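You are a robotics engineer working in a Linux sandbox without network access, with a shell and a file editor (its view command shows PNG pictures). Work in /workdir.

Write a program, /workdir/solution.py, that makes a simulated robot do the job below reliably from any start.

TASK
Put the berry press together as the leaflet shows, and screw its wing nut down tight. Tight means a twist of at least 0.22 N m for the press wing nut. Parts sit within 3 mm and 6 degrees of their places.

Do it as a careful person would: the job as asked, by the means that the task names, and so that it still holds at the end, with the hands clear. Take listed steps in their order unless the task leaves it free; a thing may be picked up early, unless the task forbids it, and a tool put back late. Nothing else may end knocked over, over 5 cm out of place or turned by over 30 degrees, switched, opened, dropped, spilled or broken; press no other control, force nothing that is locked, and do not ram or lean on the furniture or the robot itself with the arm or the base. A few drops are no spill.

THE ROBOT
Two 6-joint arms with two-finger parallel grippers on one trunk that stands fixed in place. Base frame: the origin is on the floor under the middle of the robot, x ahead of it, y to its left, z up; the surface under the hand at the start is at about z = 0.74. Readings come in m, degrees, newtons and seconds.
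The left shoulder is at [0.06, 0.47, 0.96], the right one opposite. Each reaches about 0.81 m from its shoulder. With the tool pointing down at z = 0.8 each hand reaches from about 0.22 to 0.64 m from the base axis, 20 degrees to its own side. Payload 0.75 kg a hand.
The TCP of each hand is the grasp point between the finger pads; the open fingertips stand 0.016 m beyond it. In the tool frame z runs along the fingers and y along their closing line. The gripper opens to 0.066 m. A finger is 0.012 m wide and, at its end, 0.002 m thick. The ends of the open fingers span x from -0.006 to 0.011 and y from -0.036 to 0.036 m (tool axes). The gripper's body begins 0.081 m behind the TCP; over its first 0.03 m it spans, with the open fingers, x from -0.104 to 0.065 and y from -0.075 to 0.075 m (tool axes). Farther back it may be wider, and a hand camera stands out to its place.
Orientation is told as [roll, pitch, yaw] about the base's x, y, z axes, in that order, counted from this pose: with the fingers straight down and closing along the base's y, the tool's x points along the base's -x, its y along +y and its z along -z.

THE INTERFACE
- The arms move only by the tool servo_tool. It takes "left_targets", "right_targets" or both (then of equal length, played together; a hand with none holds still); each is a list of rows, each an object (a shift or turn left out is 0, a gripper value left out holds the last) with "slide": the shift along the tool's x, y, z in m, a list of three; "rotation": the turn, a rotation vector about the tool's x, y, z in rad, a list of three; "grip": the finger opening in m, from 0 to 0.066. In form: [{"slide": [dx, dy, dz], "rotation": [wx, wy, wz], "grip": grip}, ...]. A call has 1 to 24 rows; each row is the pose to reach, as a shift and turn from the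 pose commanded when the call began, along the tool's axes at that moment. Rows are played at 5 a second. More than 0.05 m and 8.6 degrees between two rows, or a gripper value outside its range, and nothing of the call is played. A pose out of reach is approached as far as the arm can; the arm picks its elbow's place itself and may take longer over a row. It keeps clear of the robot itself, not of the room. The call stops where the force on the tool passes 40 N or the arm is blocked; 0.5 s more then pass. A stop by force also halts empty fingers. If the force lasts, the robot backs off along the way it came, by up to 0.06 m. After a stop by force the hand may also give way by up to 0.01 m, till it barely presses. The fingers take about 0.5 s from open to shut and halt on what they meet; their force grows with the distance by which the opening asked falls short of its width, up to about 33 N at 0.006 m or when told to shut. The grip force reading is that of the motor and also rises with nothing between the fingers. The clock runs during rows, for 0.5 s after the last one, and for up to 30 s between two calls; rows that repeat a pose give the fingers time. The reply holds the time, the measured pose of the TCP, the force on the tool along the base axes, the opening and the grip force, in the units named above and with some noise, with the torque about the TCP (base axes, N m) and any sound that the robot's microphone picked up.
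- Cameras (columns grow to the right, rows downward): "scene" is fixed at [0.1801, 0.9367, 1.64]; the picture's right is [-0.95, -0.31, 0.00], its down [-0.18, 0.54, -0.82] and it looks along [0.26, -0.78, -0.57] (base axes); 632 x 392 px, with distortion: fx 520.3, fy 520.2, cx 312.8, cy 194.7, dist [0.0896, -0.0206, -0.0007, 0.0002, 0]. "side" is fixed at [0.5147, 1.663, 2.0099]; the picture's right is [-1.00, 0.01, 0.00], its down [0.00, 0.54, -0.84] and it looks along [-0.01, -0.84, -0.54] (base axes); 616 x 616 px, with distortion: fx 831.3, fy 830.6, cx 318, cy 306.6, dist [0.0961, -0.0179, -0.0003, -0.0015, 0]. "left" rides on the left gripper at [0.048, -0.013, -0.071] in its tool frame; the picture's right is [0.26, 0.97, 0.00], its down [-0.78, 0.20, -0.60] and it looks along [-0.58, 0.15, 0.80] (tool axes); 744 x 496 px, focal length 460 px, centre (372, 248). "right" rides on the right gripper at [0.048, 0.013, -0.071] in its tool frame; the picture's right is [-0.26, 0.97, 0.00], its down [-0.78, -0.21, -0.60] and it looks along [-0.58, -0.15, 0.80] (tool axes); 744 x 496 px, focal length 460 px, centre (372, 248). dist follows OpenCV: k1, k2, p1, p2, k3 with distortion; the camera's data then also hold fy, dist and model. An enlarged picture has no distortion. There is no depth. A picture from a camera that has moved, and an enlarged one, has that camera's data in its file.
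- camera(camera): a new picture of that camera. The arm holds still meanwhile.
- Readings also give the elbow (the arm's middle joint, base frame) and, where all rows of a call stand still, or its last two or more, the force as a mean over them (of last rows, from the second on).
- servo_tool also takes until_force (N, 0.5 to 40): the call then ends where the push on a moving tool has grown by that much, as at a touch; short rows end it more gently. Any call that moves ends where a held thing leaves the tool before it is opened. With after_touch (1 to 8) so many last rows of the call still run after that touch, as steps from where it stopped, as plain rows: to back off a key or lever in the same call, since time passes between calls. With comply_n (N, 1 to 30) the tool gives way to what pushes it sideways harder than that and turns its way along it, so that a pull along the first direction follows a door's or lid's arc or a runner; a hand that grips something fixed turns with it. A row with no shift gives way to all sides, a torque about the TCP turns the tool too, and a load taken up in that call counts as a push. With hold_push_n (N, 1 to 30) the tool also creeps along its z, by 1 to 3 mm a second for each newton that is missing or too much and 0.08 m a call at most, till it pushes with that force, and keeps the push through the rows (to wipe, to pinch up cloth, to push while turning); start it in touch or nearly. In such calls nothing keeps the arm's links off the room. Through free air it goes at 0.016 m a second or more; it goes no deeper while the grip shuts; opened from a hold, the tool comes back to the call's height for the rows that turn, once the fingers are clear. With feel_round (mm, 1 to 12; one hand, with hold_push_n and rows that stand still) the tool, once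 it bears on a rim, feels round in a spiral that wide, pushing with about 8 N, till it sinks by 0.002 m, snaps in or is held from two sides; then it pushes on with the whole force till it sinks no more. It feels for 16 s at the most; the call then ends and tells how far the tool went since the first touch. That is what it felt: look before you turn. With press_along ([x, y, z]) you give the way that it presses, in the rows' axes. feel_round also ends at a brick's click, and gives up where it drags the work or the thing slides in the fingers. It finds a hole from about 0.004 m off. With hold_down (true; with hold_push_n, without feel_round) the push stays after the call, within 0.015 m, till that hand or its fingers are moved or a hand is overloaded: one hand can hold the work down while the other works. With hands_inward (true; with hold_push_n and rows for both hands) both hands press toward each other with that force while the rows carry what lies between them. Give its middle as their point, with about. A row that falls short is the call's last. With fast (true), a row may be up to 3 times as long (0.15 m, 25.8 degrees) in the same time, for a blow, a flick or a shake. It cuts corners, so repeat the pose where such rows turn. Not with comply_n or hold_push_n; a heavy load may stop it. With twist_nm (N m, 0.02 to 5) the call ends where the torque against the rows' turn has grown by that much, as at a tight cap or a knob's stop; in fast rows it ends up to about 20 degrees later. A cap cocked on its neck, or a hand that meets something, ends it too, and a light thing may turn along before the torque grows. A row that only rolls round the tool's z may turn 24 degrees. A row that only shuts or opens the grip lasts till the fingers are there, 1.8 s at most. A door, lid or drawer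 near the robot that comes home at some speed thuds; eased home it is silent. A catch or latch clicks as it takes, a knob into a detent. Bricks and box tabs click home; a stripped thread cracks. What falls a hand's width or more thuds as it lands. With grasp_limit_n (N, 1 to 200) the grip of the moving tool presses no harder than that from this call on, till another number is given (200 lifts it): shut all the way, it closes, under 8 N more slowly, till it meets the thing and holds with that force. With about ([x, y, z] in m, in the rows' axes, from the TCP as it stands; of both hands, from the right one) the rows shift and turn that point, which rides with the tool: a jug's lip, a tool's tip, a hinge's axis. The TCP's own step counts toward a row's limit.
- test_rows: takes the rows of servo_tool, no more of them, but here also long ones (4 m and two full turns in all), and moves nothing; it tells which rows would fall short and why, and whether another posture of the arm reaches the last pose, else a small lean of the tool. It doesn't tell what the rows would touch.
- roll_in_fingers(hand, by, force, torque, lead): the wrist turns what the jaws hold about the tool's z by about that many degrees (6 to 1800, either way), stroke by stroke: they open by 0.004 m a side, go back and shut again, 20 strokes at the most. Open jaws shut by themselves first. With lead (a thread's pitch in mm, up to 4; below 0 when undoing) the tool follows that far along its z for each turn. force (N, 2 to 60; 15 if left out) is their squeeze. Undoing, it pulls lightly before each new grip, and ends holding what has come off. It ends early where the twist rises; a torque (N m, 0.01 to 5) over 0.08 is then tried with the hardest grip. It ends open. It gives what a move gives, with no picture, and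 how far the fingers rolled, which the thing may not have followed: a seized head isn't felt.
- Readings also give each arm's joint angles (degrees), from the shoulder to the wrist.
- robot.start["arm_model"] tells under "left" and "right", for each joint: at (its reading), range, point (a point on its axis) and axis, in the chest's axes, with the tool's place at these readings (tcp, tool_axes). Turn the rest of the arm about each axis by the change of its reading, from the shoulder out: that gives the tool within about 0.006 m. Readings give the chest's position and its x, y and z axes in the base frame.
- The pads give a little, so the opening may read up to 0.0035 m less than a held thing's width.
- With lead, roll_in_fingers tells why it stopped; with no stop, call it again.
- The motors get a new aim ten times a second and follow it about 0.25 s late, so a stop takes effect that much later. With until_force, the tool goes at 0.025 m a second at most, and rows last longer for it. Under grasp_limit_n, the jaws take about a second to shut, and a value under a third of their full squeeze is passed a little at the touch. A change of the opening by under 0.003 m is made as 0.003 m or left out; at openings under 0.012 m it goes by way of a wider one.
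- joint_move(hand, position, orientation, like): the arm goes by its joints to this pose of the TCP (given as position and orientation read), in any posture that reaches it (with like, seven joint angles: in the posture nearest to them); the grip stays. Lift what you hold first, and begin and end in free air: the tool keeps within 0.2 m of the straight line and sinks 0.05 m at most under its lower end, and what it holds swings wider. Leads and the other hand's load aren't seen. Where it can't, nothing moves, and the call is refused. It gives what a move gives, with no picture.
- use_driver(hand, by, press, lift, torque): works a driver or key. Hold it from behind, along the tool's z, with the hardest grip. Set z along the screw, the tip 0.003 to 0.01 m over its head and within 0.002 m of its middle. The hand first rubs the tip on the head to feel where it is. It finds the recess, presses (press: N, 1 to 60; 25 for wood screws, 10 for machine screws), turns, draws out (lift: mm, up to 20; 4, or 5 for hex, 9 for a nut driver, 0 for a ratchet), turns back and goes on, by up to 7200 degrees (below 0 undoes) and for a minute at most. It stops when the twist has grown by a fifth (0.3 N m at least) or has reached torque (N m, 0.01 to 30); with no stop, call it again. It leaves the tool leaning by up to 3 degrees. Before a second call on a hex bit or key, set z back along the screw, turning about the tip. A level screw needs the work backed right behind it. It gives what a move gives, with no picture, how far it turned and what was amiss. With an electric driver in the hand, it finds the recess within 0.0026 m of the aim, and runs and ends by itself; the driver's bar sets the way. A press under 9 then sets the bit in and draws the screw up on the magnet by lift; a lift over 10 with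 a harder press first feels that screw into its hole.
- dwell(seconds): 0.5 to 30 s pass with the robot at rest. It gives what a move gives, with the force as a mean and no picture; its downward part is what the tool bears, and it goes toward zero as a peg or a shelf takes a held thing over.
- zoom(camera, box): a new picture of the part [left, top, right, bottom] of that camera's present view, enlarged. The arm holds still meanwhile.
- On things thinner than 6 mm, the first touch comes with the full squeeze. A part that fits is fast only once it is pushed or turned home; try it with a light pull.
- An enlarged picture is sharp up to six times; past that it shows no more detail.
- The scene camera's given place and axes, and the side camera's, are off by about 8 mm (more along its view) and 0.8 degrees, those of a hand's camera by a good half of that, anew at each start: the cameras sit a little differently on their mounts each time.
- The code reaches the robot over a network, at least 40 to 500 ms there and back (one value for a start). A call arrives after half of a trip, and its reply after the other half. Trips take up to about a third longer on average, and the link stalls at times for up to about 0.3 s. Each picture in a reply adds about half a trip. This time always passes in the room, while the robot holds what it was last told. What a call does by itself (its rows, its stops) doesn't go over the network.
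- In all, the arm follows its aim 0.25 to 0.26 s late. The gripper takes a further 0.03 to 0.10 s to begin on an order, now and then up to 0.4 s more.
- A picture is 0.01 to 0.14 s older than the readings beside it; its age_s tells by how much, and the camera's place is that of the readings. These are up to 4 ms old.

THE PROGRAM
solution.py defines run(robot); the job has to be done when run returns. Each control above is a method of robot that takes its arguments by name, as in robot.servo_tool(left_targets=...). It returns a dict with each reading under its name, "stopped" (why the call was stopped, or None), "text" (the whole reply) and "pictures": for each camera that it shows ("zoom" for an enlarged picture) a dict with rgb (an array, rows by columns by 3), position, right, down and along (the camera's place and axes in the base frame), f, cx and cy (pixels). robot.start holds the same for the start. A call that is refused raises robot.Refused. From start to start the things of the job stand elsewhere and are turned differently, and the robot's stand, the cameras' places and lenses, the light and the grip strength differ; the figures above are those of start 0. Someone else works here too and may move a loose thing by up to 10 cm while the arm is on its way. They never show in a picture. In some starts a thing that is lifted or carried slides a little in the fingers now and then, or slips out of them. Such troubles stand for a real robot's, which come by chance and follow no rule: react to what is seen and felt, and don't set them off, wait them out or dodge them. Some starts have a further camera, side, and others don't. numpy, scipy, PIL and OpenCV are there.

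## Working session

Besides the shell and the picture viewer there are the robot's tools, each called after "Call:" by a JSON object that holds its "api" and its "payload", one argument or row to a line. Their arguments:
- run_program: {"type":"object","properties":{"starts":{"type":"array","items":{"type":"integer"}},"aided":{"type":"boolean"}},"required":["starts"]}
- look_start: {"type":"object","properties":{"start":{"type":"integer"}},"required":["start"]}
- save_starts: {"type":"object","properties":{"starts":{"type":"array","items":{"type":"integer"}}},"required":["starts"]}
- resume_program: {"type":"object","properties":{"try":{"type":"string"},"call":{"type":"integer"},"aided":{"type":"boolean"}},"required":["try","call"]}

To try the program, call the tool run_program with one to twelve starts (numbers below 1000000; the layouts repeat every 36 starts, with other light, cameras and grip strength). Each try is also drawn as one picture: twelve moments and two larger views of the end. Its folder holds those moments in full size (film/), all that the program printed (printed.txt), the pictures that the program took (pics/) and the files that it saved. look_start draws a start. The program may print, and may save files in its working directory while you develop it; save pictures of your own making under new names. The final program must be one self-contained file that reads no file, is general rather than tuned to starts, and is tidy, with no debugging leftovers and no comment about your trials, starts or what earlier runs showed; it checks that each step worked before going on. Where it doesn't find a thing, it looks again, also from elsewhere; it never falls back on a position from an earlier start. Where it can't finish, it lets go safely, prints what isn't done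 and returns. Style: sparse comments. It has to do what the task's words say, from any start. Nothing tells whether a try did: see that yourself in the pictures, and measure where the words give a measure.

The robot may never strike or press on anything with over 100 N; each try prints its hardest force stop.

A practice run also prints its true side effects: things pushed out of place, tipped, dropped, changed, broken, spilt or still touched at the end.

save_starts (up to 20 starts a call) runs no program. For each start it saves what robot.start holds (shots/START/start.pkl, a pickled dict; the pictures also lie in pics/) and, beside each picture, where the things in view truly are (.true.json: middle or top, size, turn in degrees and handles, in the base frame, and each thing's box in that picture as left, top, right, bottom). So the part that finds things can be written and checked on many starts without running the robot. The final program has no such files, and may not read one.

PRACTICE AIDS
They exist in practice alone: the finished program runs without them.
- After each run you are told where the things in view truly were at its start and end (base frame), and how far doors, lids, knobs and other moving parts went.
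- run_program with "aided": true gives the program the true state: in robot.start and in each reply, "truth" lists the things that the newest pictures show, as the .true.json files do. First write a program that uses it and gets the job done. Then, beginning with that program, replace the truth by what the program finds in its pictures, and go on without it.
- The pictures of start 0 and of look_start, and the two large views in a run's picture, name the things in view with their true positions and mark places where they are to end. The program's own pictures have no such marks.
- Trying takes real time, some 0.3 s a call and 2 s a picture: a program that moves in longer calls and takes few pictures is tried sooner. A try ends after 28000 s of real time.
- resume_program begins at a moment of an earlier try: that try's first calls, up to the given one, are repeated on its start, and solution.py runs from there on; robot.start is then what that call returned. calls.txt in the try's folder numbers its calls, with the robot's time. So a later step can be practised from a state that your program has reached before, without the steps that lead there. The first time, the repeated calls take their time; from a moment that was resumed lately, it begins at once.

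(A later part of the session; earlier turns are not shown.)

Call:
{"api": "run_program", "payload": {
  "starts": [7,8,9,10,11,12,13,14,15,16,17,18],
  "aided": true
}}

```text
start 7: the program ran to its end; ended at 2405 s after 1293 calls; force stops 0; side effects: none; picture: runs/032_start7/film.png
truly, at the start (base frame, m): press stave middle [0.502, 0.284, 0.803], turned -90.0 degrees; press stave middle [0.502, 0.22, 0.803], turned -90.0 degrees; press stave middle [0.502, 0.156, 0.803], turned -90.0 degrees; press stave middle [0.55, 0.284, 0.803], turned -90.0 degrees; press stave middle [0.55, 0.22, 0.803], turned -90.0 degrees; press stave middle [0.55, 0.156, 0.803], turned -90.0 degrees; press stave middle [0.598, 0.284, 0.803], turned -90.0 degrees; press stave middle [0.598, 0.22, 0.803], turned -90.0 degrees; press stave middle [0.598, 0.156, 0.803], turned -90.0 degrees; drain grid middle [0.558, -0.234, 0.75], turned -82.0 degrees; basket hoop middle [0.407, -0.236, 0.758], turned -106.0 degrees; pressing plate middle [0.507, -0.429, 0.783], turned -122.0 degrees; pressing block middle [0.681, -0.364, 0.756], turned -67.0 degrees; thrust collar middle [0.651, -0.449, 0.745], turned -127.0 degrees; press wing nut middle [0.697, -0.264, 0.758], turned -105.0 degrees
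truly, at the end (base frame, m): press stave middle [0.582, -0.03, 0.835], turned -70.0 degrees; press stave middle [0.558, -0.098, 0.835], turned -150.0 degrees; press stave middle [0.474, -0.05, 0.835], turned -91.0 degrees; press stave middle [0.558, -0.001, 0.835], turned -30.0 degrees; press stave middle [0.52, 0.005, 0.835], turned 10.0 degrees; press stave middle [0.521, -0.105, 0.835], turned 170.0 degrees; press stave middle [0.582, -0.069, 0.835], turned -110.0 degrees; press stave middle [0.487, -0.086, 0.835], turned -50.0 degrees; press stave middle [0.487, -0.014, 0.835], turned -130.0 degrees; drain grid middle [0.53, -0.05, 0.79], turned -73.0 degrees; basket hoop middle [0.531, -0.049, 0.893], turned -90.0 degrees; pressing plate middle [0.529, -0.049, 0.842], turned -53.0 degrees; pressing block middle [0.53, -0.049, 0.901], turned -15.0 degrees; thrust collar middle [0.529, -0.05, 0.922], turned -157.0 degrees; press wing nut middle [0.53, -0.05, 0.946], turned -115.0 degrees
the stave does not go in
the stave does not go in
the stave does not go in
the stave does not go in
DONE xyz [ -0.1   0.  188.2] yaw 65.0 tilt 0.2 TRUE [  0.   0. 206.] yaw -115.0 tilt 0; believed [ -0.1  -0.  205.7]
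real 2132 s, robot 2404 s, calls 1293

start 8: the program ran to its end; ended at 832 s after 500 calls; force stops 0; side effects: lt stave is still touched; picture: runs/032_start8/film.png
truly, at the start (base frame, m): press stave middle [0.502, 0.284, 0.803], turned -90.0 degrees; press stave middle [0.502, 0.22, 0.803], turned -90.0 degrees; press stave middle [0.502, 0.156, 0.803], turned -90.0 degrees; press stave middle [0.55, 0.284, 0.803], turned -90.0 degrees; press stave middle [0.55, 0.22, 0.803], turned -90.0 degrees; press stave middle [0.55, 0.156, 0.803], turned -90.0 degrees; press stave middle [0.598, 0.284, 0.803], turned -90.0 degrees; press stave middle [0.598, 0.22, 0.803], turned -90.0 degrees; press stave middle [0.598, 0.156, 0.803], turned -90.0 degrees; drain grid middle [0.673, -0.263, 0.75], turned -101.0 degrees; basket hoop middle [0.424, -0.277, 0.758], turned -94.0 degrees; pressing plate middle [0.47, -0.446, 0.783], turned -101.0 degrees; pressing block middle [0.641, -0.373, 0.756], turned -105.0 degrees; thrust collar middle [0.572, -0.432, 0.745], turned -105.0 degrees; press wing nut middle [0.72, -0.38, 0.758], turned -101.0 degrees
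truly, at the end (base frame, m): press stave middle [0.583, -0.031, 0.835], turned -70.0 degrees; press stave middle [0.502, 0.22, 0.803], turned -90.0 degrees; press stave middle [0.502, 0.156, 0.803], turned -90.0 degrees; press stave middle [0.223, 0.432, 0.997], turned -15.0 degrees; press stave middle [0.55, 0.22, 0.803], turned -90.0 degrees; press stave middle [0.55, 0.156, 0.803], turned -90.0 degrees; press stave middle [0.598, 0.284, 0.803], turned -90.0 degrees; press stave middle [0.598, 0.22, 0.803], turned -90.0 degrees; press stave middle [0.598, 0.156, 0.803], turned -90.0 degrees; drain grid middle [0.531, -0.05, 0.79], turned -83.0 degrees; basket hoop middle [0.424, -0.277, 0.758], turned -94.0 degrees; pressing plate middle [0.47, -0.446, 0.783], turned -101.0 degrees; pressing block middle [0.641, -0.373, 0.756], turned -105.0 degrees; thrust collar middle [0.572, -0.432, 0.745], turned -105.0 degrees; press wing nut middle [0.72, -0.38, 0.758], turned -101.0 degrees
the stave does not go in
the stave does not go in
the stave does not go in
the stave does not go in
the stave does not go in
the stave does not go in
the stave does not go in
the stave does not go in
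the stave does not go in
the stave does not go in
Gave up, as the stave does not go in. Not done: the far staves, the near staves, the hoop, the plate, the block, the collar, starting the wing nut, screwing the wing nut tight.
the stave does not go in
real 966 s, robot 832 s, calls 500

start 9: the program ran to its end; ended at 2259 s after 1226 calls; force stops 0; side effects: none; picture: runs/032_start9/film.png
truly, at the start (base frame, m): press stave middle [0.502, 0.284, 0.803], turned -90.0 degrees; press stave middle [0.502, 0.22, 0.803], turned -90.0 degrees; press stave middle [0.502, 0.156, 0.803], turned -90.0 degrees; press stave middle [0.55, 0.284, 0.803], turned -90.0 degrees; press stave middle [0.55, 0.22, 0.803], turned -90.0 degrees; press stave middle [0.55, 0.156, 0.803], turned -90.0 degrees; press stave middle [0.598, 0.284, 0.803], turned -90.0 degrees; press stave middle [0.598, 0.22, 0.803], turned -90.0 degrees; press stave middle [0.598, 0.156, 0.803], turned -90.0 degrees; drain grid middle [0.68, -0.231, 0.75], turned -120.0 degrees; basket hoop middle [0.444, -0.279, 0.758], turned -86.0 degrees; pressing plate middle [0.518, -0.431, 0.783], turned -88.0 degrees; pressing block middle [0.637, -0.349, 0.756], turned -108.0 degrees; thrust collar middle [0.656, -0.457, 0.745], turned -75.0 degrees; press wing nut middle [0.707, -0.371, 0.758], turned -86.0 degrees
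truly, at the end (base frame, m): press stave middle [0.583, -0.031, 0.835], turned -69.0 degrees; press stave middle [0.558, -0.099, 0.835], turned -150.0 degrees; press stave middle [0.474, -0.05, 0.835], turned -91.0 degrees; press stave middle [0.558, -0.002, 0.835], turned -30.0 degrees; press stave middle [0.52, 0.005, 0.835], turned 10.0 degrees; press stave middle [0.52, -0.105, 0.835], turned 170.0 degrees; press stave middle [0.582, -0.07, 0.835], turned -110.0 degrees; press stave middle [0.487, -0.086, 0.835], turned -50.0 degrees; press stave middle [0.488, -0.014, 0.835], turned -130.0 degrees; drain grid middle [0.53, -0.05, 0.79], turned -102.0 degrees; basket hoop middle [0.532, -0.051, 0.893], turned 90.0 degrees; pressing plate middle [0.529, -0.05, 0.842], turned -17.0 degrees; pressing block middle [0.53, -0.05, 0.901], turned -99.0 degrees; thrust collar middle [0.53, -0.051, 0.922], turned -104.0 degrees; press wing nut middle [0.53, -0.05, 0.946], turned -120.0 degrees
DONE xyz [ -0.1  -0.  188.1] yaw 59.5 tilt 0.6 TRUE [  0.   0. 206.] yaw -120.0 tilt 0; believed [  0.1  -0.1 205.5]
real 2018 s, robot 2259 s, calls 1226

start 10: the program ran to its end; ended at 2211 s after 1177 calls; force stops 0; side effects: none; picture: runs/032_start10/film.png
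truly, at the start (base frame, m): press stave middle [0.502, 0.284, 0.803], turned -90.0 degrees; press stave middle [0.502, 0.22, 0.803], turned -90.0 degrees; press stave middle [0.502, 0.156, 0.803], turned -90.0 degrees; press stave middle [0.55, 0.284, 0.803], turned -90.0 degrees; press stave middle [0.55, 0.22, 0.803], turned -90.0 degrees; press stave middle [0.55, 0.156, 0.803], turned -90.0 degrees; press stave middle [0.598, 0.284, 0.803], turned -90.0 degrees; press stave middle [0.598, 0.22, 0.803], turned -90.0 degrees; press stave middle [0.598, 0.156, 0.803], turned -90.0 degrees; drain grid middle [0.649, -0.241, 0.75], turned -57.0 degrees; basket hoop middle [0.496, -0.267, 0.758], turned -94.0 degrees; pressing plate middle [0.416, -0.433, 0.783], turned -82.0 degrees; pressing block middle [0.62, -0.352, 0.756], turned -65.0 degrees; thrust collar middle [0.676, -0.454, 0.745], turned -79.0 degrees; press wing nut middle [0.701, -0.383, 0.758], turned -87.0 degrees
truly, at the end (base frame, m): press stave middle [0.582, -0.031, 0.835], turned -70.0 degrees; press stave middle [0.558, -0.099, 0.835], turned -150.0 degrees; press stave middle [0.474, -0.05, 0.835], turned -90.0 degrees; press stave middle [0.558, -0.002, 0.835], turned -30.0 degrees; press stave middle [0.52, 0.005, 0.835], turned 10.0 degrees; press stave middle [0.52, -0.105, 0.835], turned 172.0 degrees; press stave middle [0.582, -0.069, 0.835], turned -110.0 degrees; press stave middle [0.487, -0.086, 0.835], turned -50.0 degrees; press stave middle [0.487, -0.014, 0.835], turned -130.0 degrees; drain grid middle [0.53, -0.05, 0.79], turned -97.0 degrees; basket hoop middle [0.53, -0.051, 0.893], turned -90.0 degrees; pressing plate middle [0.53, -0.05, 0.842], turned 8.0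 degrees; pressing block middle [0.531, -0.049, 0.901], turned -54.0 degrees; thrust collar middle [0.529, -0.05, 0.922], turned -29.0 degrees; press wing nut middle [0.53, -0.05, 0.946], turned -120.0 degrees
DONE xyz [ -0.    0.  188.1] yaw 60.0 tilt 0.3 TRUE [  0.   0. 206.] yaw -120.0 tilt 0; believed [  0.   -0.  205.6]
real 1962 s, robot 2211 s, calls 1177

start 11: the program ran to its end; ended at 2257 s after 1222 calls; force stops 0; side effects: none; picture: runs/032_start11/film.png
truly, at the start (base frame, m): press stave middle [0.502, 0.284, 0.803], turned -90.0 degrees; press stave middle [0.502, 0.22, 0.803], turned -90.0 degrees; press stave middle [0.502, 0.156, 0.803], turned -90.0 degrees; press stave middle [0.55, 0.284, 0.803], turned -90.0 degrees; press stave middle [0.55, 0.22, 0.803], turned -90.0 degrees; press stave middle [0.55, 0.156, 0.803], turned -90.0 degrees; press stave middle [0.598, 0.284, 0.803], turned -90.0 degrees; press stave middle [0.598, 0.22, 0.803], turned -90.0 degrees; press stave middle [0.598, 0.156, 0.803], turned -90.0 degrees; drain grid middle [0.65, -0.252, 0.75], turned -66.0 degrees; basket hoop middle [0.479, -0.263, 0.758], turned -78.0 degrees; pressing plate middle [0.481, -0.419, 0.783], turned -98.0 degrees; pressing block middle [0.62, -0.388, 0.756], turned -90.0 degrees; thrust collar middle [0.603, -0.476, 0.745], turned -85.0 degrees; press wing nut middle [0.717, -0.402, 0.758], turned -85.0 degrees
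truly, at the end (base frame, m): press stave middle [0.583, -0.031, 0.835], turned -69.0 degrees; press stave middle [0.558, -0.099, 0.835], turned -150.0 degrees; press stave middle [0.474, -0.05, 0.835], turned -91.0 degrees; press stave middle [0.558, -0.001, 0.835], turned -30.0 degrees; press stave middle [0.52, 0.005, 0.835], turned 10.0 degrees; press stave middle [0.52, -0.105, 0.835], turned 170.0 degrees; press stave middle [0.583, -0.069, 0.835], turned -110.0 degrees; press stave middle [0.487, -0.086, 0.835], turned -50.0 degrees; press stave middle [0.488, -0.014, 0.835], turned -130.0 degrees; drain grid middle [0.53, -0.05, 0.79], turned -105.0 degrees; basket hoop middle [0.53, -0.049, 0.893], turned -89.0 degrees; pressing plate middle [0.53, -0.05, 0.842], turned -169.0 degrees; pressing block middle [0.529, -0.05, 0.901], turned -70.0 degrees; thrust collar middle [0.53, -0.05, 0.922], turned -136.0 degrees; press wing nut middle [0.53, -0.05, 0.946], turned 75.0 degrees
the stave does not go in
DONE xyz [ -0.    0.  188.1] yaw -105.2 tilt 0.4 TRUE [  0.   0. 206.] yaw 75.0 tilt 0; believed [  0.1  -0.  205.5]
real 2067 s, robot 2257 s, calls 1222

start 12: the program ran to its end; ended at 2142 s after 1199 calls; force stops 0; side effects: none; picture: runs/032_start12/film.png
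truly, at the start (base frame, m): press stave middle [0.502, 0.284, 0.803], turned -90.0 degrees; press stave middle [0.502, 0.22, 0.803], turned -90.0 degrees; press stave middle [0.502, 0.156, 0.803], turned -90.0 degrees; press stave middle [0.55, 0.284, 0.803], turned -90.0 degrees; press stave middle [0.55, 0.22, 0.803], turned -90.0 degrees; press stave middle [0.55, 0.156, 0.803], turned -90.0 degrees; press stave middle [0.598, 0.284, 0.803], turned -90.0 degrees; press stave middle [0.598, 0.22, 0.803], turned -90.0 degrees; press stave middle [0.598, 0.156, 0.803], turned -90.0 degrees; drain grid middle [0.671, -0.239, 0.75], turned -94.0 degrees; basket hoop middle [0.517, -0.258, 0.758], turned -91.0 degrees; pressing plate middle [0.48, -0.444, 0.783], turned -111.0 degrees; pressing block middle [0.593, -0.371, 0.756], turned -89.0 degrees; thrust collar middle [0.588, -0.44, 0.745], turned -103.0 degrees; press wing nut middle [0.704, -0.344, 0.758], turned -114.0 degrees
truly, at the end (base frame, m): press stave middle [0.582, -0.031, 0.835], turned -70.0 degrees; press stave middle [0.558, -0.099, 0.835], turned -150.0 degrees; press stave middle [0.474, -0.05, 0.835], turned -90.0 degrees; press stave middle [0.558, -0.001, 0.835], turned -30.0 degrees; press stave middle [0.52, 0.005, 0.835], turned 10.0 degrees; press stave middle [0.52, -0.105, 0.835], turned 170.0 degrees; press stave middle [0.583, -0.069, 0.835], turned -111.0 degrees; press stave middle [0.487, -0.086, 0.835], turned -49.0 degrees; press stave middle [0.487, -0.014, 0.835], turned -130.0 degrees; drain grid middle [0.529, -0.05, 0.79], turned -135.0 degrees; basket hoop middle [0.53, -0.05, 0.893], turned -90.0 degrees; pressing plate middle [0.529, -0.051, 0.842], turned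 -28.0 degrees; pressing block middle [0.53, -0.049, 0.901], turned -90.0 degrees; thrust collar middle [0.531, -0.05, 0.922], turned -74.0 degrees; press wing nut middle [0.53, -0.05, 0.946], turned -117.0 degrees
the stave does not go in
DONE xyz [ -0.1  -0.  188. ] yaw 62.9 tilt 0.2 TRUE [  0.   0. 206.] yaw -117.0 tilt 0; believed [ -0.   -0.1 205.5]
real 1958 s, robot 2142 s, calls 1199

start 13: the program ran to its end; ended at 2418 s after 1282 calls; force stops 0; side effects: none; picture: runs/032_start13/film.png
truly, at the start (base frame, m): press stave middle [0.502, 0.284, 0.803], turned -90.0 degrees; press stave middle [0.502, 0.22, 0.803], turned -90.0 degrees; press stave middle [0.502, 0.156, 0.803], turned -90.0 degrees; press stave middle [0.55, 0.284, 0.803], turned -90.0 degrees; press stave middle [0.55, 0.22, 0.803], turned -90.0 degrees; press stave middle [0.55, 0.156, 0.803], turned -90.0 degrees; press stave middle [0.598, 0.284, 0.803], turned -90.0 degrees; press stave middle [0.598, 0.22, 0.803], turned -90.0 degrees; press stave middle [0.598, 0.156, 0.803], turned -90.0 degrees; drain grid middle [0.653, -0.232, 0.75], turned -82.0 degrees; basket hoop middle [0.44, -0.269, 0.758], turned -94.0 degrees; pressing plate middle [0.452, -0.456, 0.783], turned -94.0 degrees; pressing block middle [0.603, -0.336, 0.756], turned -75.0 degrees; thrust collar middle [0.579, -0.432, 0.745], turned -101.0 degrees; press wing nut middle [0.692, -0.381, 0.758], turned -90.0 degrees
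truly, at the end (base frame, m): press stave middle [0.582, -0.031, 0.835], turned -69.0 degrees; press stave middle [0.558, -0.098, 0.835], turned -150.0 degrees; press stave middle [0.474, -0.05, 0.835], turned -91.0 degrees; press stave middle [0.558, -0.002, 0.835], turned -30.0 degrees; press stave middle [0.52, 0.005, 0.835], turned 9.0 degrees; press stave middle [0.52, -0.105, 0.835], turned 170.0 degrees; press stave middle [0.582, -0.069, 0.835], turned -110.0 degrees; press stave middle [0.487, -0.086, 0.835], turned -50.0 degrees; press stave middle [0.488, -0.014, 0.835], turned -130.0 degrees; drain grid middle [0.53, -0.05, 0.79], turned -71.0 degrees; basket hoop middle [0.529, -0.049, 0.893], turned -90.0 degrees; pressing plate middle [0.53, -0.049, 0.842], turned -169.0 degrees; pressing block middle [0.53, -0.049, 0.901], turned 24.0 degrees; thrust collar middle [0.53, -0.05, 0.922], turned 5.0 degrees; press wing nut middle [0.53, -0.05, 0.946], turned -110.0 degrees
the stave does not go in
the stave does not go in
the basket hoop is not where it was
DONE xyz [ -0.2   0.  188.1] yaw 70.1 tilt 0.3 TRUE [  0.   0. 206.] yaw -110.0 tilt 0; believed [ -0.1  -0.  205.6]
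real 2170 s, robot 2418 s, calls 1282

start 14: the program ran to its end; ended at 2183 s after 1212 calls; force stops 0; side effects: none; picture: runs/032_start14/film.png
truly, at the start (base frame, m): press stave middle [0.502, 0.284, 0.803], turned -90.0 degrees; press stave middle [0.502, 0.22, 0.803], turned -90.0 degrees; press stave middle [0.502, 0.156, 0.803], turned -90.0 degrees; press stave middle [0.55, 0.284, 0.803], turned -90.0 degrees; press stave middle [0.55, 0.22, 0.803], turned -90.0 degrees; press stave middle [0.55, 0.156, 0.803], turned -90.0 degrees; press stave middle [0.598, 0.284, 0.803], turned -90.0 degrees; press stave middle [0.598, 0.22, 0.803], turned -90.0 degrees; press stave middle [0.598, 0.156, 0.803], turned -90.0 degrees; drain grid middle [0.589, -0.256, 0.75], turned -85.0 degrees; basket hoop middle [0.446, -0.265, 0.758], turned -95.0 degrees; pressing plate middle [0.449, -0.461, 0.783], turned -114.0 degrees; pressing block middle [0.587, -0.368, 0.756], turned -58.0 degrees; thrust collar middle [0.686, -0.454, 0.745], turned -56.0 degrees; press wing nut middle [0.709, -0.324, 0.758], turned -95.0 degrees
truly, at the end (base frame, m): press stave middle [0.583, -0.031, 0.835], turned -71.0 degrees; press stave middle [0.558, -0.098, 0.835], turned -150.0 degrees; press stave middle [0.474, -0.05, 0.835], turned -90.0 degrees; press stave middle [0.558, -0.002, 0.835], turned -30.0 degrees; press stave middle [0.52, 0.005, 0.835], turned 10.0 degrees; press stave middle [0.521, -0.105, 0.835], turned 170.0 degrees; press stave middle [0.582, -0.069, 0.835], turned -110.0 degrees; press stave middle [0.487, -0.087, 0.835], turned -50.0 degrees; press stave middle [0.487, -0.014, 0.835], turned -130.0 degrees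; drain grid middle [0.53, -0.05, 0.79], turned -145.0 degrees; basket hoop middle [0.53, -0.05, 0.893], turned 90.0 degrees; pressing plate middle [0.53, -0.05, 0.842], turned -25.0 degrees; pressing block middle [0.531, -0.05, 0.901], turned -57.0 degrees; thrust collar middle [0.53, -0.049, 0.922], turned -86.0 degrees; press wing nut middle [0.53, -0.05, 0.946], turned -122.0 degrees
DONE xyz [ -0.1   0.  188. ] yaw 58.1 tilt 0.2 TRUE [  0.   0. 206.] yaw -122.0 tilt 0; believed [  0.    0.  205.5]
real 1954 s, robot 2183 s, calls 1212

start 15: the program ran to its end; ended at 2539 s after 1320 calls; force stops 0; side effects: none; picture: runs/032_start15/film.png
truly, at the start (base frame, m): press stave middle [0.502, 0.284, 0.803], turned -90.0 degrees; press stave middle [0.502, 0.22, 0.803], turned -90.0 degrees; press stave middle [0.502, 0.156, 0.803], turned -90.0 degrees; press stave middle [0.55, 0.284, 0.803], turned -90.0 degrees; press stave middle [0.55, 0.22, 0.803], turned -90.0 degrees; press stave middle [0.55, 0.156, 0.803], turned -90.0 degrees; press stave middle [0.598, 0.284, 0.803], turned -90.0 degrees; press stave middle [0.598, 0.22, 0.803], turned -90.0 degrees; press stave middle [0.598, 0.156, 0.803], turned -90.0 degrees; drain grid middle [0.666, -0.252, 0.75], turned -92.0 degrees; basket hoop middle [0.501, -0.275, 0.758], turned -71.0 degrees; pressing plate middle [0.42, -0.44, 0.783], turned -104.0 degrees; pressing block middle [0.575, -0.412, 0.756], turned -61.0 degrees; thrust collar middle [0.614, -0.49, 0.745], turned -79.0 degrees; press wing nut middle [0.712, -0.369, 0.758], turned -107.0 degrees
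truly, at the end (base frame, m): press stave middle [0.582, -0.031, 0.835], turned -69.0 degrees; press stave middle [0.558, -0.099, 0.835], turned -150.0 degrees; press stave middle [0.474, -0.05, 0.835], turned -90.0 degrees; press stave middle [0.558, -0.001, 0.835], turned -30.0 degrees; press stave middle [0.52, 0.005, 0.835], turned 10.0 degrees; press stave middle [0.52, -0.105, 0.835], turned 171.0 degrees; press stave middle [0.582, -0.069, 0.835], turned -110.0 degrees; press stave middle [0.487, -0.086, 0.835], turned -50.0 degrees; press stave middle [0.487, -0.014, 0.835], turned -130.0 degrees; drain grid middle [0.53, -0.05, 0.79], turned -131.0 degrees; basket hoop middle [0.531, -0.049, 0.893], turned -90.0 degrees; pressing plate middle [0.53, -0.049, 0.842], turned -14.0 degrees; pressing block middle [0.53, -0.049, 0.901], turned 49.0 degrees; thrust collar middle [0.531, -0.05, 0.922], turned 46.0 degrees; press wing nut middle [0.53, -0.05, 0.946], turned -120.0 degrees
the stave does not go in
the stave does not go in
the thrust collar is not where it was
DONE xyz [ -0.2   0.  188.1] yaw 60.2 tilt 0.6 TRUE [  0.   0. 206.] yaw -120.0 tilt 0; believed [  0.   -0.  205.5]
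real 2222 s, robot 2539 s, calls 1320

start 16: the program ran to its end; ended at 2960 s after 1374 calls; force stops 0; side effects: none; picture: runs/032_start16/film.png
truly, at the start (base frame, m): press stave middle [0.502, 0.284, 0.803], turned -90.0 degrees; press stave middle [0.502, 0.22, 0.803], turned -90.0 degrees; press stave middle [0.502, 0.156, 0.803], turned -90.0 degrees; press stave middle [0.55, 0.284, 0.803], turned -90.0 degrees; press stave middle [0.55, 0.22, 0.803], turned -90.0 degrees; press stave middle [0.55, 0.156, 0.803], turned -90.0 degrees; press stave middle [0.598, 0.284, 0.803], turned -90.0 degrees; press stave middle [0.598, 0.22, 0.803], turned -90.0 degrees; press stave middle [0.598, 0.156, 0.803], turned -90.0 degrees; drain grid middle [0.622, -0.251, 0.75], turned -109.0 degrees; basket hoop middle [0.461, -0.268, 0.758], turned -106.0 degrees; pressing plate middle [0.465, -0.436, 0.783], turned -123.0 degrees; pressing block middle [0.574, -0.404, 0.756], turned -96.0 degrees; thrust collar middle [0.659, -0.425, 0.745], turned -93.0 degrees; press wing nut middle [0.711, -0.35, 0.758], turned -87.0 degrees
truly, at the end (base frame, m): press stave middle [0.582, -0.031, 0.835], turned -70.0 degrees; press stave middle [0.558, -0.099, 0.835], turned -150.0 degrees; press stave middle [0.474, -0.05, 0.835], turned -90.0 degrees; press stave middle [0.558, -0.002, 0.835], turned -30.0 degrees; press stave middle [0.52, 0.005, 0.835], turned 10.0 degrees; press stave middle [0.52, -0.105, 0.835], turned 170.0 degrees; press stave middle [0.583, -0.069, 0.835], turned -109.0 degrees; press stave middle [0.487, -0.086, 0.835], turned -49.0 degrees; press stave middle [0.487, -0.014, 0.835], turned -130.0 degrees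; drain grid middle [0.53, -0.05, 0.79], turned -158.0 degrees; basket hoop middle [0.529, -0.051, 0.893], turned -90.0 degrees; pressing plate middle [0.53, -0.049, 0.842], turned -43.0 degrees; pressing block middle [0.53, -0.049, 0.901], turned -96.0 degrees; thrust collar middle [0.531, -0.049, 0.922], turned 17.0 degrees; press wing nut middle [0.53, -0.05, 0.946], turned -112.0 degrees
the stave does not go in
the fingers missed the basket hoop
the basket hoop is not where it was
the fingers missed the basket hoop
no way to set the thrust collar down
no way to set the thrust collar down
DONE xyz [ -0.1   0.  188.1] yaw 68.0 tilt 0.3 TRUE [  0.   0. 206.] yaw -112.0 tilt 0; believed [  0.    0.  205.6]
real 2499 s, robot 2960 s, calls 1374

start 17: the program ran to its end; ended at 2264 s after 1321 calls; force stops 0; side effects: none; picture: runs/032_start17/film.png
truly, at the start (base frame, m): press stave middle [0.502, 0.284, 0.803], turned -90.0 degrees; press stave middle [0.502, 0.22, 0.803], turned -90.0 degrees; press stave middle [0.502, 0.156, 0.803], turned -90.0 degrees; press stave middle [0.55, 0.284, 0.803], turned -90.0 degrees; press stave middle [0.55, 0.22, 0.803], turned -90.0 degrees; press stave middle [0.55, 0.156, 0.803], turned -90.0 degrees; press stave middle [0.598, 0.284, 0.803], turned -90.0 degrees; press stave middle [0.598, 0.22, 0.803], turned -90.0 degrees; press stave middle [0.598, 0.156, 0.803], turned -90.0 degrees; drain grid middle [0.668, -0.253, 0.75], turned -87.0 degrees; basket hoop middle [0.483, -0.279, 0.758], turned -57.0 degrees; pressing plate middle [0.516, -0.444, 0.783], turned -101.0 degrees; pressing block middle [0.63, -0.366, 0.756], turned -89.0 degrees; thrust collar middle [0.64, -0.449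, 0.745], turned -115.0 degrees; press wing nut middle [0.71, -0.35, 0.758], turned -91.0 degrees
truly, at the end (base frame, m): press stave middle [0.583, -0.031, 0.835], turned -70.0 degrees; press stave middle [0.558, -0.098, 0.835], turned -150.0 degrees; press stave middle [0.474, -0.05, 0.835], turned -90.0 degrees; press stave middle [0.558, -0.002, 0.835], turned -30.0 degrees; press stave middle [0.52, 0.005, 0.835], turned 10.0 degrees; press stave middle [0.521, -0.105, 0.835], turned 170.0 degrees; press stave middle [0.583, -0.069, 0.835], turned -110.0 degrees; press stave middle [0.487, -0.087, 0.835], turned -50.0 degrees; press stave middle [0.487, -0.014, 0.835], turned -130.0 degrees; drain grid middle [0.53, -0.05, 0.79], turned -64.0 degrees; basket hoop middle [0.529, -0.051, 0.893], turned -90.0 degrees; pressing plate middle [0.529, -0.049, 0.842], turned -169.0 degrees; pressing block middle [0.53, -0.05, 0.901], turned 2.0 degrees; thrust collar middle [0.531, -0.05, 0.922], turned 5.0 degrees; press wing nut middle [0.53, -0.05, 0.946], turned -121.0 degrees
the stave does not go in
out of the right arm's reach
no way to set the pressing plate down
out of the right arm's reach
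no way to set the pressing plate down
DONE xyz [ -0.1  -0.  188.2] yaw 59.0 tilt 0.4 TRUE [  0.   0. 206.] yaw -121.0 tilt 0; believed [  0.   -0.1 205.6]
real 2055 s, robot 2264 s, calls 1321

start 18: the program ran to its end; ended at 2171 s after 1200 calls; force stops 0; side effects: none; picture: runs/032_start18/film.png
truly, at the start (base frame, m): press stave middle [0.502, 0.284, 0.803], turned -90.0 degrees; press stave middle [0.502, 0.22, 0.803], turned -90.0 degrees; press stave middle [0.502, 0.156, 0.803], turned -90.0 degrees; press stave middle [0.55, 0.284, 0.803], turned -90.0 degrees; press stave middle [0.55, 0.22, 0.803], turned -90.0 degrees; press stave middle [0.55, 0.156, 0.803], turned -90.0 degrees; press stave middle [0.598, 0.284, 0.803], turned -90.0 degrees; press stave middle [0.598, 0.22, 0.803], turned -90.0 degrees; press stave middle [0.598, 0.156, 0.803], turned -90.0 degrees; drain grid middle [0.644, -0.212, 0.75], turned -79.0 degrees; basket hoop middle [0.493, -0.257, 0.758], turned -89.0 degrees; pressing plate middle [0.436, -0.434, 0.783], turned -59.0 degrees; pressing block middle [0.674, -0.348, 0.756], turned -93.0 degrees; thrust collar middle [0.565, -0.453, 0.745], turned -98.0 degrees; press wing nut middle [0.629, -0.445, 0.758], turned -114.0 degrees
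truly, at the end (base frame, m): press stave middle [0.582, -0.031, 0.835], turned -70.0 degrees; press stave middle [0.558, -0.098, 0.835], turned -151.0 degrees; press stave middle [0.474, -0.05, 0.835], turned -90.0 degrees; press stave middle [0.558, -0.001, 0.835], turned -30.0 degrees; press stave middle [0.521, 0.005, 0.835], turned 10.0 degrees; press stave middle [0.521, -0.105, 0.835], turned 170.0 degrees; press stave middle [0.583, -0.069, 0.835], turned -110.0 degrees; press stave middle [0.488, -0.085, 0.835], turned -50.0 degrees; press stave middle [0.487, -0.015, 0.835], turned -130.0 degrees; drain grid middle [0.53, -0.05, 0.79], turned -131.0 degrees; basket hoop middle [0.531, -0.049, 0.893], turned -90.0 degrees; pressing plate middle [0.529, -0.049, 0.842], turned 21.0 degrees; pressing block middle [0.531, -0.05, 0.901], turned -22.0 degrees; thrust collar middle [0.53, -0.05, 0.922], turned -136.0 degrees; press wing nut middle [0.53, -0.05, 0.946], turned -120.0 degrees
DONE xyz [ -0.1   0.  188. ] yaw 60.3 tilt 0.6 TRUE [  0.   0. 206.] yaw -120.0 tilt 0; believed [  0.1  -0.  205.5]
real 2018 s, robot 2171 s, calls 1200
```

```bash
cd /workdir; W=330; grep -n "" runs/032_start8/trace.txt | sed -n '44,72p' | cut -c1-$W
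```

```text
44:[141 308s] SNAP 02 call 141
45:[141 308s] plan stave left tilt 40 direct 0.1s
46:[144 316s] see#32 check_place le/base:0.70(429) le/rack:0.64(300) le/stave:0.87(140) > left(0.0 -0.2 0.5 | -0.2 -0.1 -0.1) stave(3.5 0.2 -0.1 | -0.1 0.0 0.1) 0.4s
47:[146 319s] see#33 check_place le/base:0.76(172) le/rack:0.74(99) le/stave:0.81(109) > left(0.0 0.1 0.1 | 0.0 -0.1 -0.1) stave(-3.2 -0.0 0.2 | 0.0 0.0 -0.1) 0.2s
48:[148 322s] see#34 check_place le/base:0.72(156) le/rack:0.69(103) le/stave:0.85(114) > left(0.1 0.1 0.2 | 0.0 -0.0 -0.1) stave(0.7 0.2 0.2 | 0.0 0.1 0.3) 0.4s
49:[152 328s] grip left 0 -> 8.8 32.8 q [ -6.  50.  69. -45.  65. 108.]
50:[160 345s] see#35 watch le/stave:0.78(99) ri/base:0.83(554) ri/rack:0.67(132) ri/stave:0.91(117) si/base:1.00(9) si/rack:0.79(155) si/stave:0.51(38) > left(-1.0 3.1 -0.5 | -0.1 0.0 0.1) right(-0.0 0.1 -0.1 | 0.0 0.0 0.0) side(-0.1 0.1 0.0 | 0.0 0.0 -0.0) stave(-1.9 0.4 -0.2 | 0.4 0.0 -0.2) 0.4s
51:[164 349s] see#36 watch le/base:0.18(50) le/stave:0.66(100) ri/base:0.80(554) ri/rack:0.68(123) ri/stave:0.88(129) si/base:0.74(18) si/rack:0.73(97) si/stave:0.71(20) > left(0.3 0.7 0.2 | -0.0 0.1 0.0) right(-0.0 0.0 -0.1 | 0.0 0.0 0.0) side(-0.2 0.1 -0.1 | 0.0 0.0 0.0) stave(-0.0 0.1 0.8 | 0.0 0.1 0.1) 0.3s
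52:[175 362s] see#37 watch le/base:0.22(45) le/stave:0.72(98) ri/base:0.81(535) ri/rack:0.66(129) ri/stave:0.88(128) sc/base:0.94(393) sc/stave:0.07(4) > left(-0.2 -0.1 0.2 | 0.0 -0.0 0.0) right(0.0 0.0 -0.0 | 0.0 0.0 0.0) scene(-0.1 0.1 -0.1 | 0.0 0.0 -0.0) stave(2.7 -0.2 0.1 | -0.2 -1.5 0.1) 0.4s
53:[175 362s]    lower to 0: (-1.7 1.1 19.3 | 0.1 0.0 -0.1) F [-8.7  9.5 -2.8] w 8.8 load 0.4
54:[175 362s] PRINT the stave does not go in
55:[183 370s] see#38 watch le/stave:0.82(98) ri/base:0.83(559) ri/rack:0.69(130) ri/stave:0.91(114) si/base:1.00(9) si/rack:0.82(139) si/stave:0.45(31) > left(-0.1 0.6 0.0 | -0.0 -0.0 0.0) right(0.1 0.1 0.0 | -0.0 0.0 -0.0) side(-0.1 0.0 0.0 | 0.0 0.0 -0.0) stave(-0.2 -0.2 -0.2 | 0.0 -0.1 -0.1) 1.0s
56:[187 374s] see#39 watch le/base:0.11(37) le/stave:0.67(97) ri/base:0.80(554) ri/rack:0.65(123) ri/stave:0.89(128) sc/base:0.93(406) sc/stave:0.28(5) > left(0.2 0.5 0.1 | -0.0 -0.0 -0.0) right(0.0 0.0 0.0 | -0.0 0.0 -0.0) scene(-0.0 -0.0 -0.0 | -0.0 0.0 -0.0) stave(0.3 0.0 -0.7 | -0.0 0.0 0.0) 0.4s
57:[198 387s] see#40 watch le/base:0.16(43) le/stave:0.72(95) ri/base:0.81(520) ri/rack:0.65(129) ri/stave:0.86(130) sc/base:0.94(391) sc/stave:0.20(7) > left(-0.2 -0.1 0.1 | -0.0 -0.0 0.0) right(-0.0 -0.0 0.1 | 0.0 -0.0 0.0) scene(-0.0 0.0 -0.0 | 0.0 0.0 -0.0) stave(1.8 0.2 -1.2 | 0.0 -1.0 0.0) 0.4s
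58:[198 387s]    lower to 0: (-1.1 1.7 17.2 | 0.3 -0.9 -0.2) F [-4.4  4.1 -1.5] w 8.8 load 0.4
59:[198 387s] PRINT the stave does not go in
60:[210 408s] see#41 watch le/base:0.74(174) le/stave:0.63(97) ri/base:0.80(427) ri/rack:0.83(64) ri/stave:0.77(134) si/base:0.94(110) si/rack:0.68(129) si/stave:0.68(112) > left(0.6 -0.5 -0.2 | -0.0 0.3 -0.3) right(0.1 0.6 -0.8 | 0.0 0.1 -0.1) side(-0.0 0.1 -0.0 | 0.0 0.0 -0.0) stave(-3.8 0.2 0.3 | 0.1 2.1 0.3) 0.4s
61:[214 411s] see#42 watch le/base:0.72(172) le/stave:0.65(97) ri/base:0.80(425) ri/rack:0.79(65) ri/stave:0.77(135) si/base:0.94(110) si/rack:0.66(120) si/stave:0.71(103) > left(-0.1 -0.1 0.1 | 0.0 0.0 -0.0) right(0.0 0.0 -0.1 | -0.0 0.0 -0.0) side(-0.0 0.0 -0.0 | 0.0 0.0 -0.0) stave(-0.1 -0.0 -1.2 | -0.0 -0.1 -0.2) 0.4s
62:[230 429s] see#43 watch le/base:0.75(183) le/stave:0.65(95) ri/base:0.82(428) ri/rack:0.70(66) ri/stave:0.79(136) si/base:0.94(122) si/rack:0.68(114) si/stave:0.67(99) > left(0.2 -0.2 0.1 | -0.1 0.0 0.0) right(-0.0 0.0 -0.1 | -0.0 -0.0 0.0) side(-0.1 0.0 0.0 | 0.0 0.0 -0.0) stave(3.1 1.8 -0.1 | 1.0 -1.7 -0.2) 0.4s
63:[230 429s]    lower to 0: (-0.8 -3.1 6.5 | -0.1 0.0 0.2) F [ 3.1 -2.2  0.5] w 8.8 load 0.3
64:[230 429s] PRINT the stave does not go in
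65:[241 451s] see#44 watch le/base:0.25(4) le/stave:0.74(96) ri/base:0.87(748) ri/rack:0.69(155) ri/stave:0.76(121) si/base:0.91(709) si/rack:0.60(35) si/stave:0.74(116) > left(-0.3 -1.3 0.2 | -0.0 0.0 -0.2) right(0.3 0.1 0.5 | 0.0 -0.0 -0.0) side(0.0 -0.0 0.2 | 0.0 -0.0 0.0) stave(-1.3 -1.2 0.5 | -0.7 0.3 -0.3) 0.8s
66:[245 455s] see#45 watch le/base:0.38(45) le/stave:0.67(97) ri/base:0.86(699) ri/rack:0.71(156) ri/stave:0.72(128) si/base:0.91(865) si/rack:0.87(6) si/stave:0.75(74) > left(-0.1 -0.5 -0.3 | -0.0 -0.0 0.0) right(0.0 0.0 0.1 | 0.0 0.0 0.0) side(-0.0 0.0 0.1 | -0.0 -0.0 -0.0) stave(-0.1 -0.0 0.5 | -0.0 0.1 0.1) 0.5s
67:[263 476s] see#46 watch le/base:0.38(55) le/stave:0.71(94) ri/base:0.88(687) ri/rack:0.70(159) ri/stave:0.82(104) si/base:0.90(870) si/stave:0.79(82) > left(-0.4 -0.0 -0.4 | 0.0 -0.0 -0.0) right(-0.1 0.0 0.1 | 0.0 -0.0 -0.0) side(0.0 0.0 0.1 | -0.0 -0.0 0.0) stave(4.5 -1.1 1.9 | -0.7 -2.5 -0.1) 0.6s
68:[263 476s]    lower to 0: (-0.7 -0.2 9.4 | -0.4 -0.4 0.0) F [ 8.5 -9.6  1. ] w 8.8 load 0.3
69:[263 476s] PRINT the stave does not go in
70:[274 491s] see#47 watch le/stave:0.74(96) ri/base:0.88(765) ri/rack:0.71(151) ri/stave:0.72(118) si/base:0.91(703) si/rack:0.65(36) si/stave:0.79(119) > left(0.1 -0.4 0.4 | -0.1 0.0 -0.1) right(0.0 0.1 0.3 | 0.0 0.0 -0.0) side(0.0 0.0 0.0 | 0.0 -0.0 0.0) stave(-1.4 0.7 0.4 | 0.4 0.9 0.3) 1.1s
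71:[278 495s] see#48 watch FAILED >  1.3s
72:[278 495s] see#49 watch le/base:0.34(44) le/stave:0.46(97) ri/base:0.86(711) ri/rack:0.73(154) ri/stave:0.71(123) si/base:0.91(873) si/rack:0.62(5) si/stave:0.77(70) > left(0.2 -0.4 -0.1 | 0.0 0.0 -0.0) right(-0.1 0.1 -0.0 | 0.0 0.0 0.0) side(0.0 -0.0 0.0 | -0.0 0.0 -0.0) stave(-0.6 -0.5 0.5 | -0.1 0.2 1.3) 0.5s
```

```bash
cd /workdir && for i in 7 11 12 13 15 16 17; do echo "== $i"; grep -B2 -A0 "PRINT the stave does not go in" runs/032_start$i/trace.txt | grep -v "^--\|PRINT" | sed 's/ > .*stave(/ stave(/' | cut -c1-200; done
```

```text
== 7
[404 780s] see#73 watch le/base:0.79(128) le/stave:0.77(79) ri/base:0.80(684) ri/rack:0.72(57) ri/stave:0.69(149) sc/base:0.94(279) stave(3.9 -0.7 0.0 | -0.3 -2.5 0.1) 0.6s
[404 780s]    lower to 0: (0.3 -0.1 5.4 | -3.0 0.6 -179.7) F [ 1.1 -1.7 -0.2] w 9.1 load 0.4
[433 815s] see#76 watch le/base:0.77(114) le/stave:0.79(76) ri/base:0.79(685) ri/rack:0.74(58) ri/stave:0.77(151) sc/base:0.94(277) stave(5.7 -0.5 0.1 | -0.2 -3.4 0.3) 0.7s
[433 815s]    lower to 0: (0.2 -0.5 7.6 | -2.9 0.2 -179.6) F [ 1.3 -2.8 -1.4] w 9.1 load 0.4
[465 861s] see#79 watch le/base:0.74(133) le/stave:0.87(76) ri/base:0.88(298) ri/rack:0.66(47) ri/stave:0.81(131) si/base:0.81(59) si/stave:0.80(121) stave(2.8 0.2 -1.3 | 0.1 -1.6 -0.4) 1.0s
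[465 861s]    lower to 0: (-0.3 -1.7 6.0 | -0.9 -0.1 0.4) F [ 2.6  0.1 -2.1] w 9.1 load 0.4
[496 910s] see#82 watch le/base:0.75(97) le/stave:0.75(74) ri/base:0.79(689) ri/rack:0.66(57) ri/stave:0.82(146) sc/base:0.94(296) stave(2.5 -0.3 -3.5 | -0.1 -1.5 0.3) 0.4s
[496 910s]    lower to 0: (0.3 -0.6 3.8 | -0.7 0.3 -179.3) F [ 5.1 -8.9 -1.8] w 9.1 load 0.4
== 11
[183 375s] see#37 watch le/base:0.66(41) le/stave:0.67(95) ri/base:0.84(519) ri/rack:0.82(141) ri/stave:0.96(121) si/base:0.89(418) si/rack:1.00(7) si/stave:0.97(55) stave(5.5 -0.3 0.6 | -0.4 -3.3 -0.
[183 375s]    lower to 0: (0.6 -0.5 10.4 | -0.4 -1.8 0.3) F [ 6.5 -5.8 -0.8] w 9.0 load 0.3
== 12
[474 840s] see#83 watch le/base:0.67(118) le/stave:0.86(49) ri/base:0.88(231) ri/rack:0.97(9) ri/stave:0.68(131) si/base:0.86(484) si/stave:0.75(60) stave(3.2 2.6 0.2 | 1.5 -1.8 -0.1) 0.3s
[474 840s]    lower to 0: (-1.9 -0.4 9.7 | -0.5 1.0 0.1) F [ 2.6 -2.8  0.8] w 9.0 load -0.1
== 13
[150 323s] see#35 watch le/base:0.03(32) le/stave:0.77(60) ri/base:0.84(639) ri/rack:0.86(113) ri/stave:0.99(120) sc/base:0.93(717) stave(1.3 -1.0 -0.1 | -0.3 -1.2 2.4) 0.4s
[150 323s]    lower to 0: (0.3 -3.6 10.6 | -1.1 0.8 2.4) F [ 7.2 -4.6 -1.3] w 8.8 load 0.3
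[448 838s] see#80 watch le/base:0.49(64) le/stave:0.46(66) ri/base:0.83(689) ri/rack:0.83(69) ri/stave:0.77(171) sc/base:0.88(465) stave(5.2 -0.9 -0.8 | -0.5 -3.0 -0.1) 1.7s
[448 838s]    lower to 0: (-0.8 0.3 12.3 | -2.0 -0.1 -180.0) F [-3.3  3.4 -2.1] w 8.8 load 0.3
== 15
[472 921s] see#78 watch le/base:0.82(189) le/stave:0.39(98) ri/base:0.84(581) ri/rack:0.77(231) ri/stave:0.98(170) sc/base:0.98(109) stave(5.0 -0.5 0.5 | 0.2 -2.3 -3.1) 0.7s
[472 921s]    lower to 0: (-1.3 2.8 11.3 | 2.7 1.4 177.5) F [-7.8  8.  -2.7] w 8.9 load 0.4
[501 959s] see#81 watch le/base:0.79(164) le/stave:0.46(104) ri/base:0.85(580) ri/rack:0.76(233) ri/stave:0.98(170) sc/base:0.97(108) stave(5.5 -0.8 0.7 | -0.3 -3.0 -1.9) 0.4s
[501 959s]    lower to 0: (-0.5 2.4 11.4 | 1.2 -1.5 178.6) F [ 4.  -3.8 -1.4] w 8.9 load 0.4
== 16
[541 1156s] see#89 watch le/base:0.80(354) le/stave:0.81(117) ri/base:0.90(161) ri/stave:0.52(89) sc/base:0.92(490) sc/stave:0.82(34) stave(-1.5 -2.0 -0.8 | -1.1 0.7 -0.5) 0.4s
[541 1156s]    lower to 0: (0.3 0.5 7.5 | -0.9 0.6 -0.1) F [ 0.8  1.8 -1.5] w 9.0 load 0.3
== 17
[461 801s] see#78 watch le/base:0.86(181) le/stave:0.69(90) ri/base:0.81(628) ri/rack:0.78(231) ri/stave:0.95(151) sc/base:0.81(699) sc/stave:0.99(15) stave(3.0 1.2 -2.2 | 0.7 -1.4 0.0) 0.7s
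[461 801s]    lower to 0: (-0.3 1.1 9.1 | -1.3 -1.5 -180.0) F [-9.4  9.2 -2.8] w 8.9 load 0.3
```

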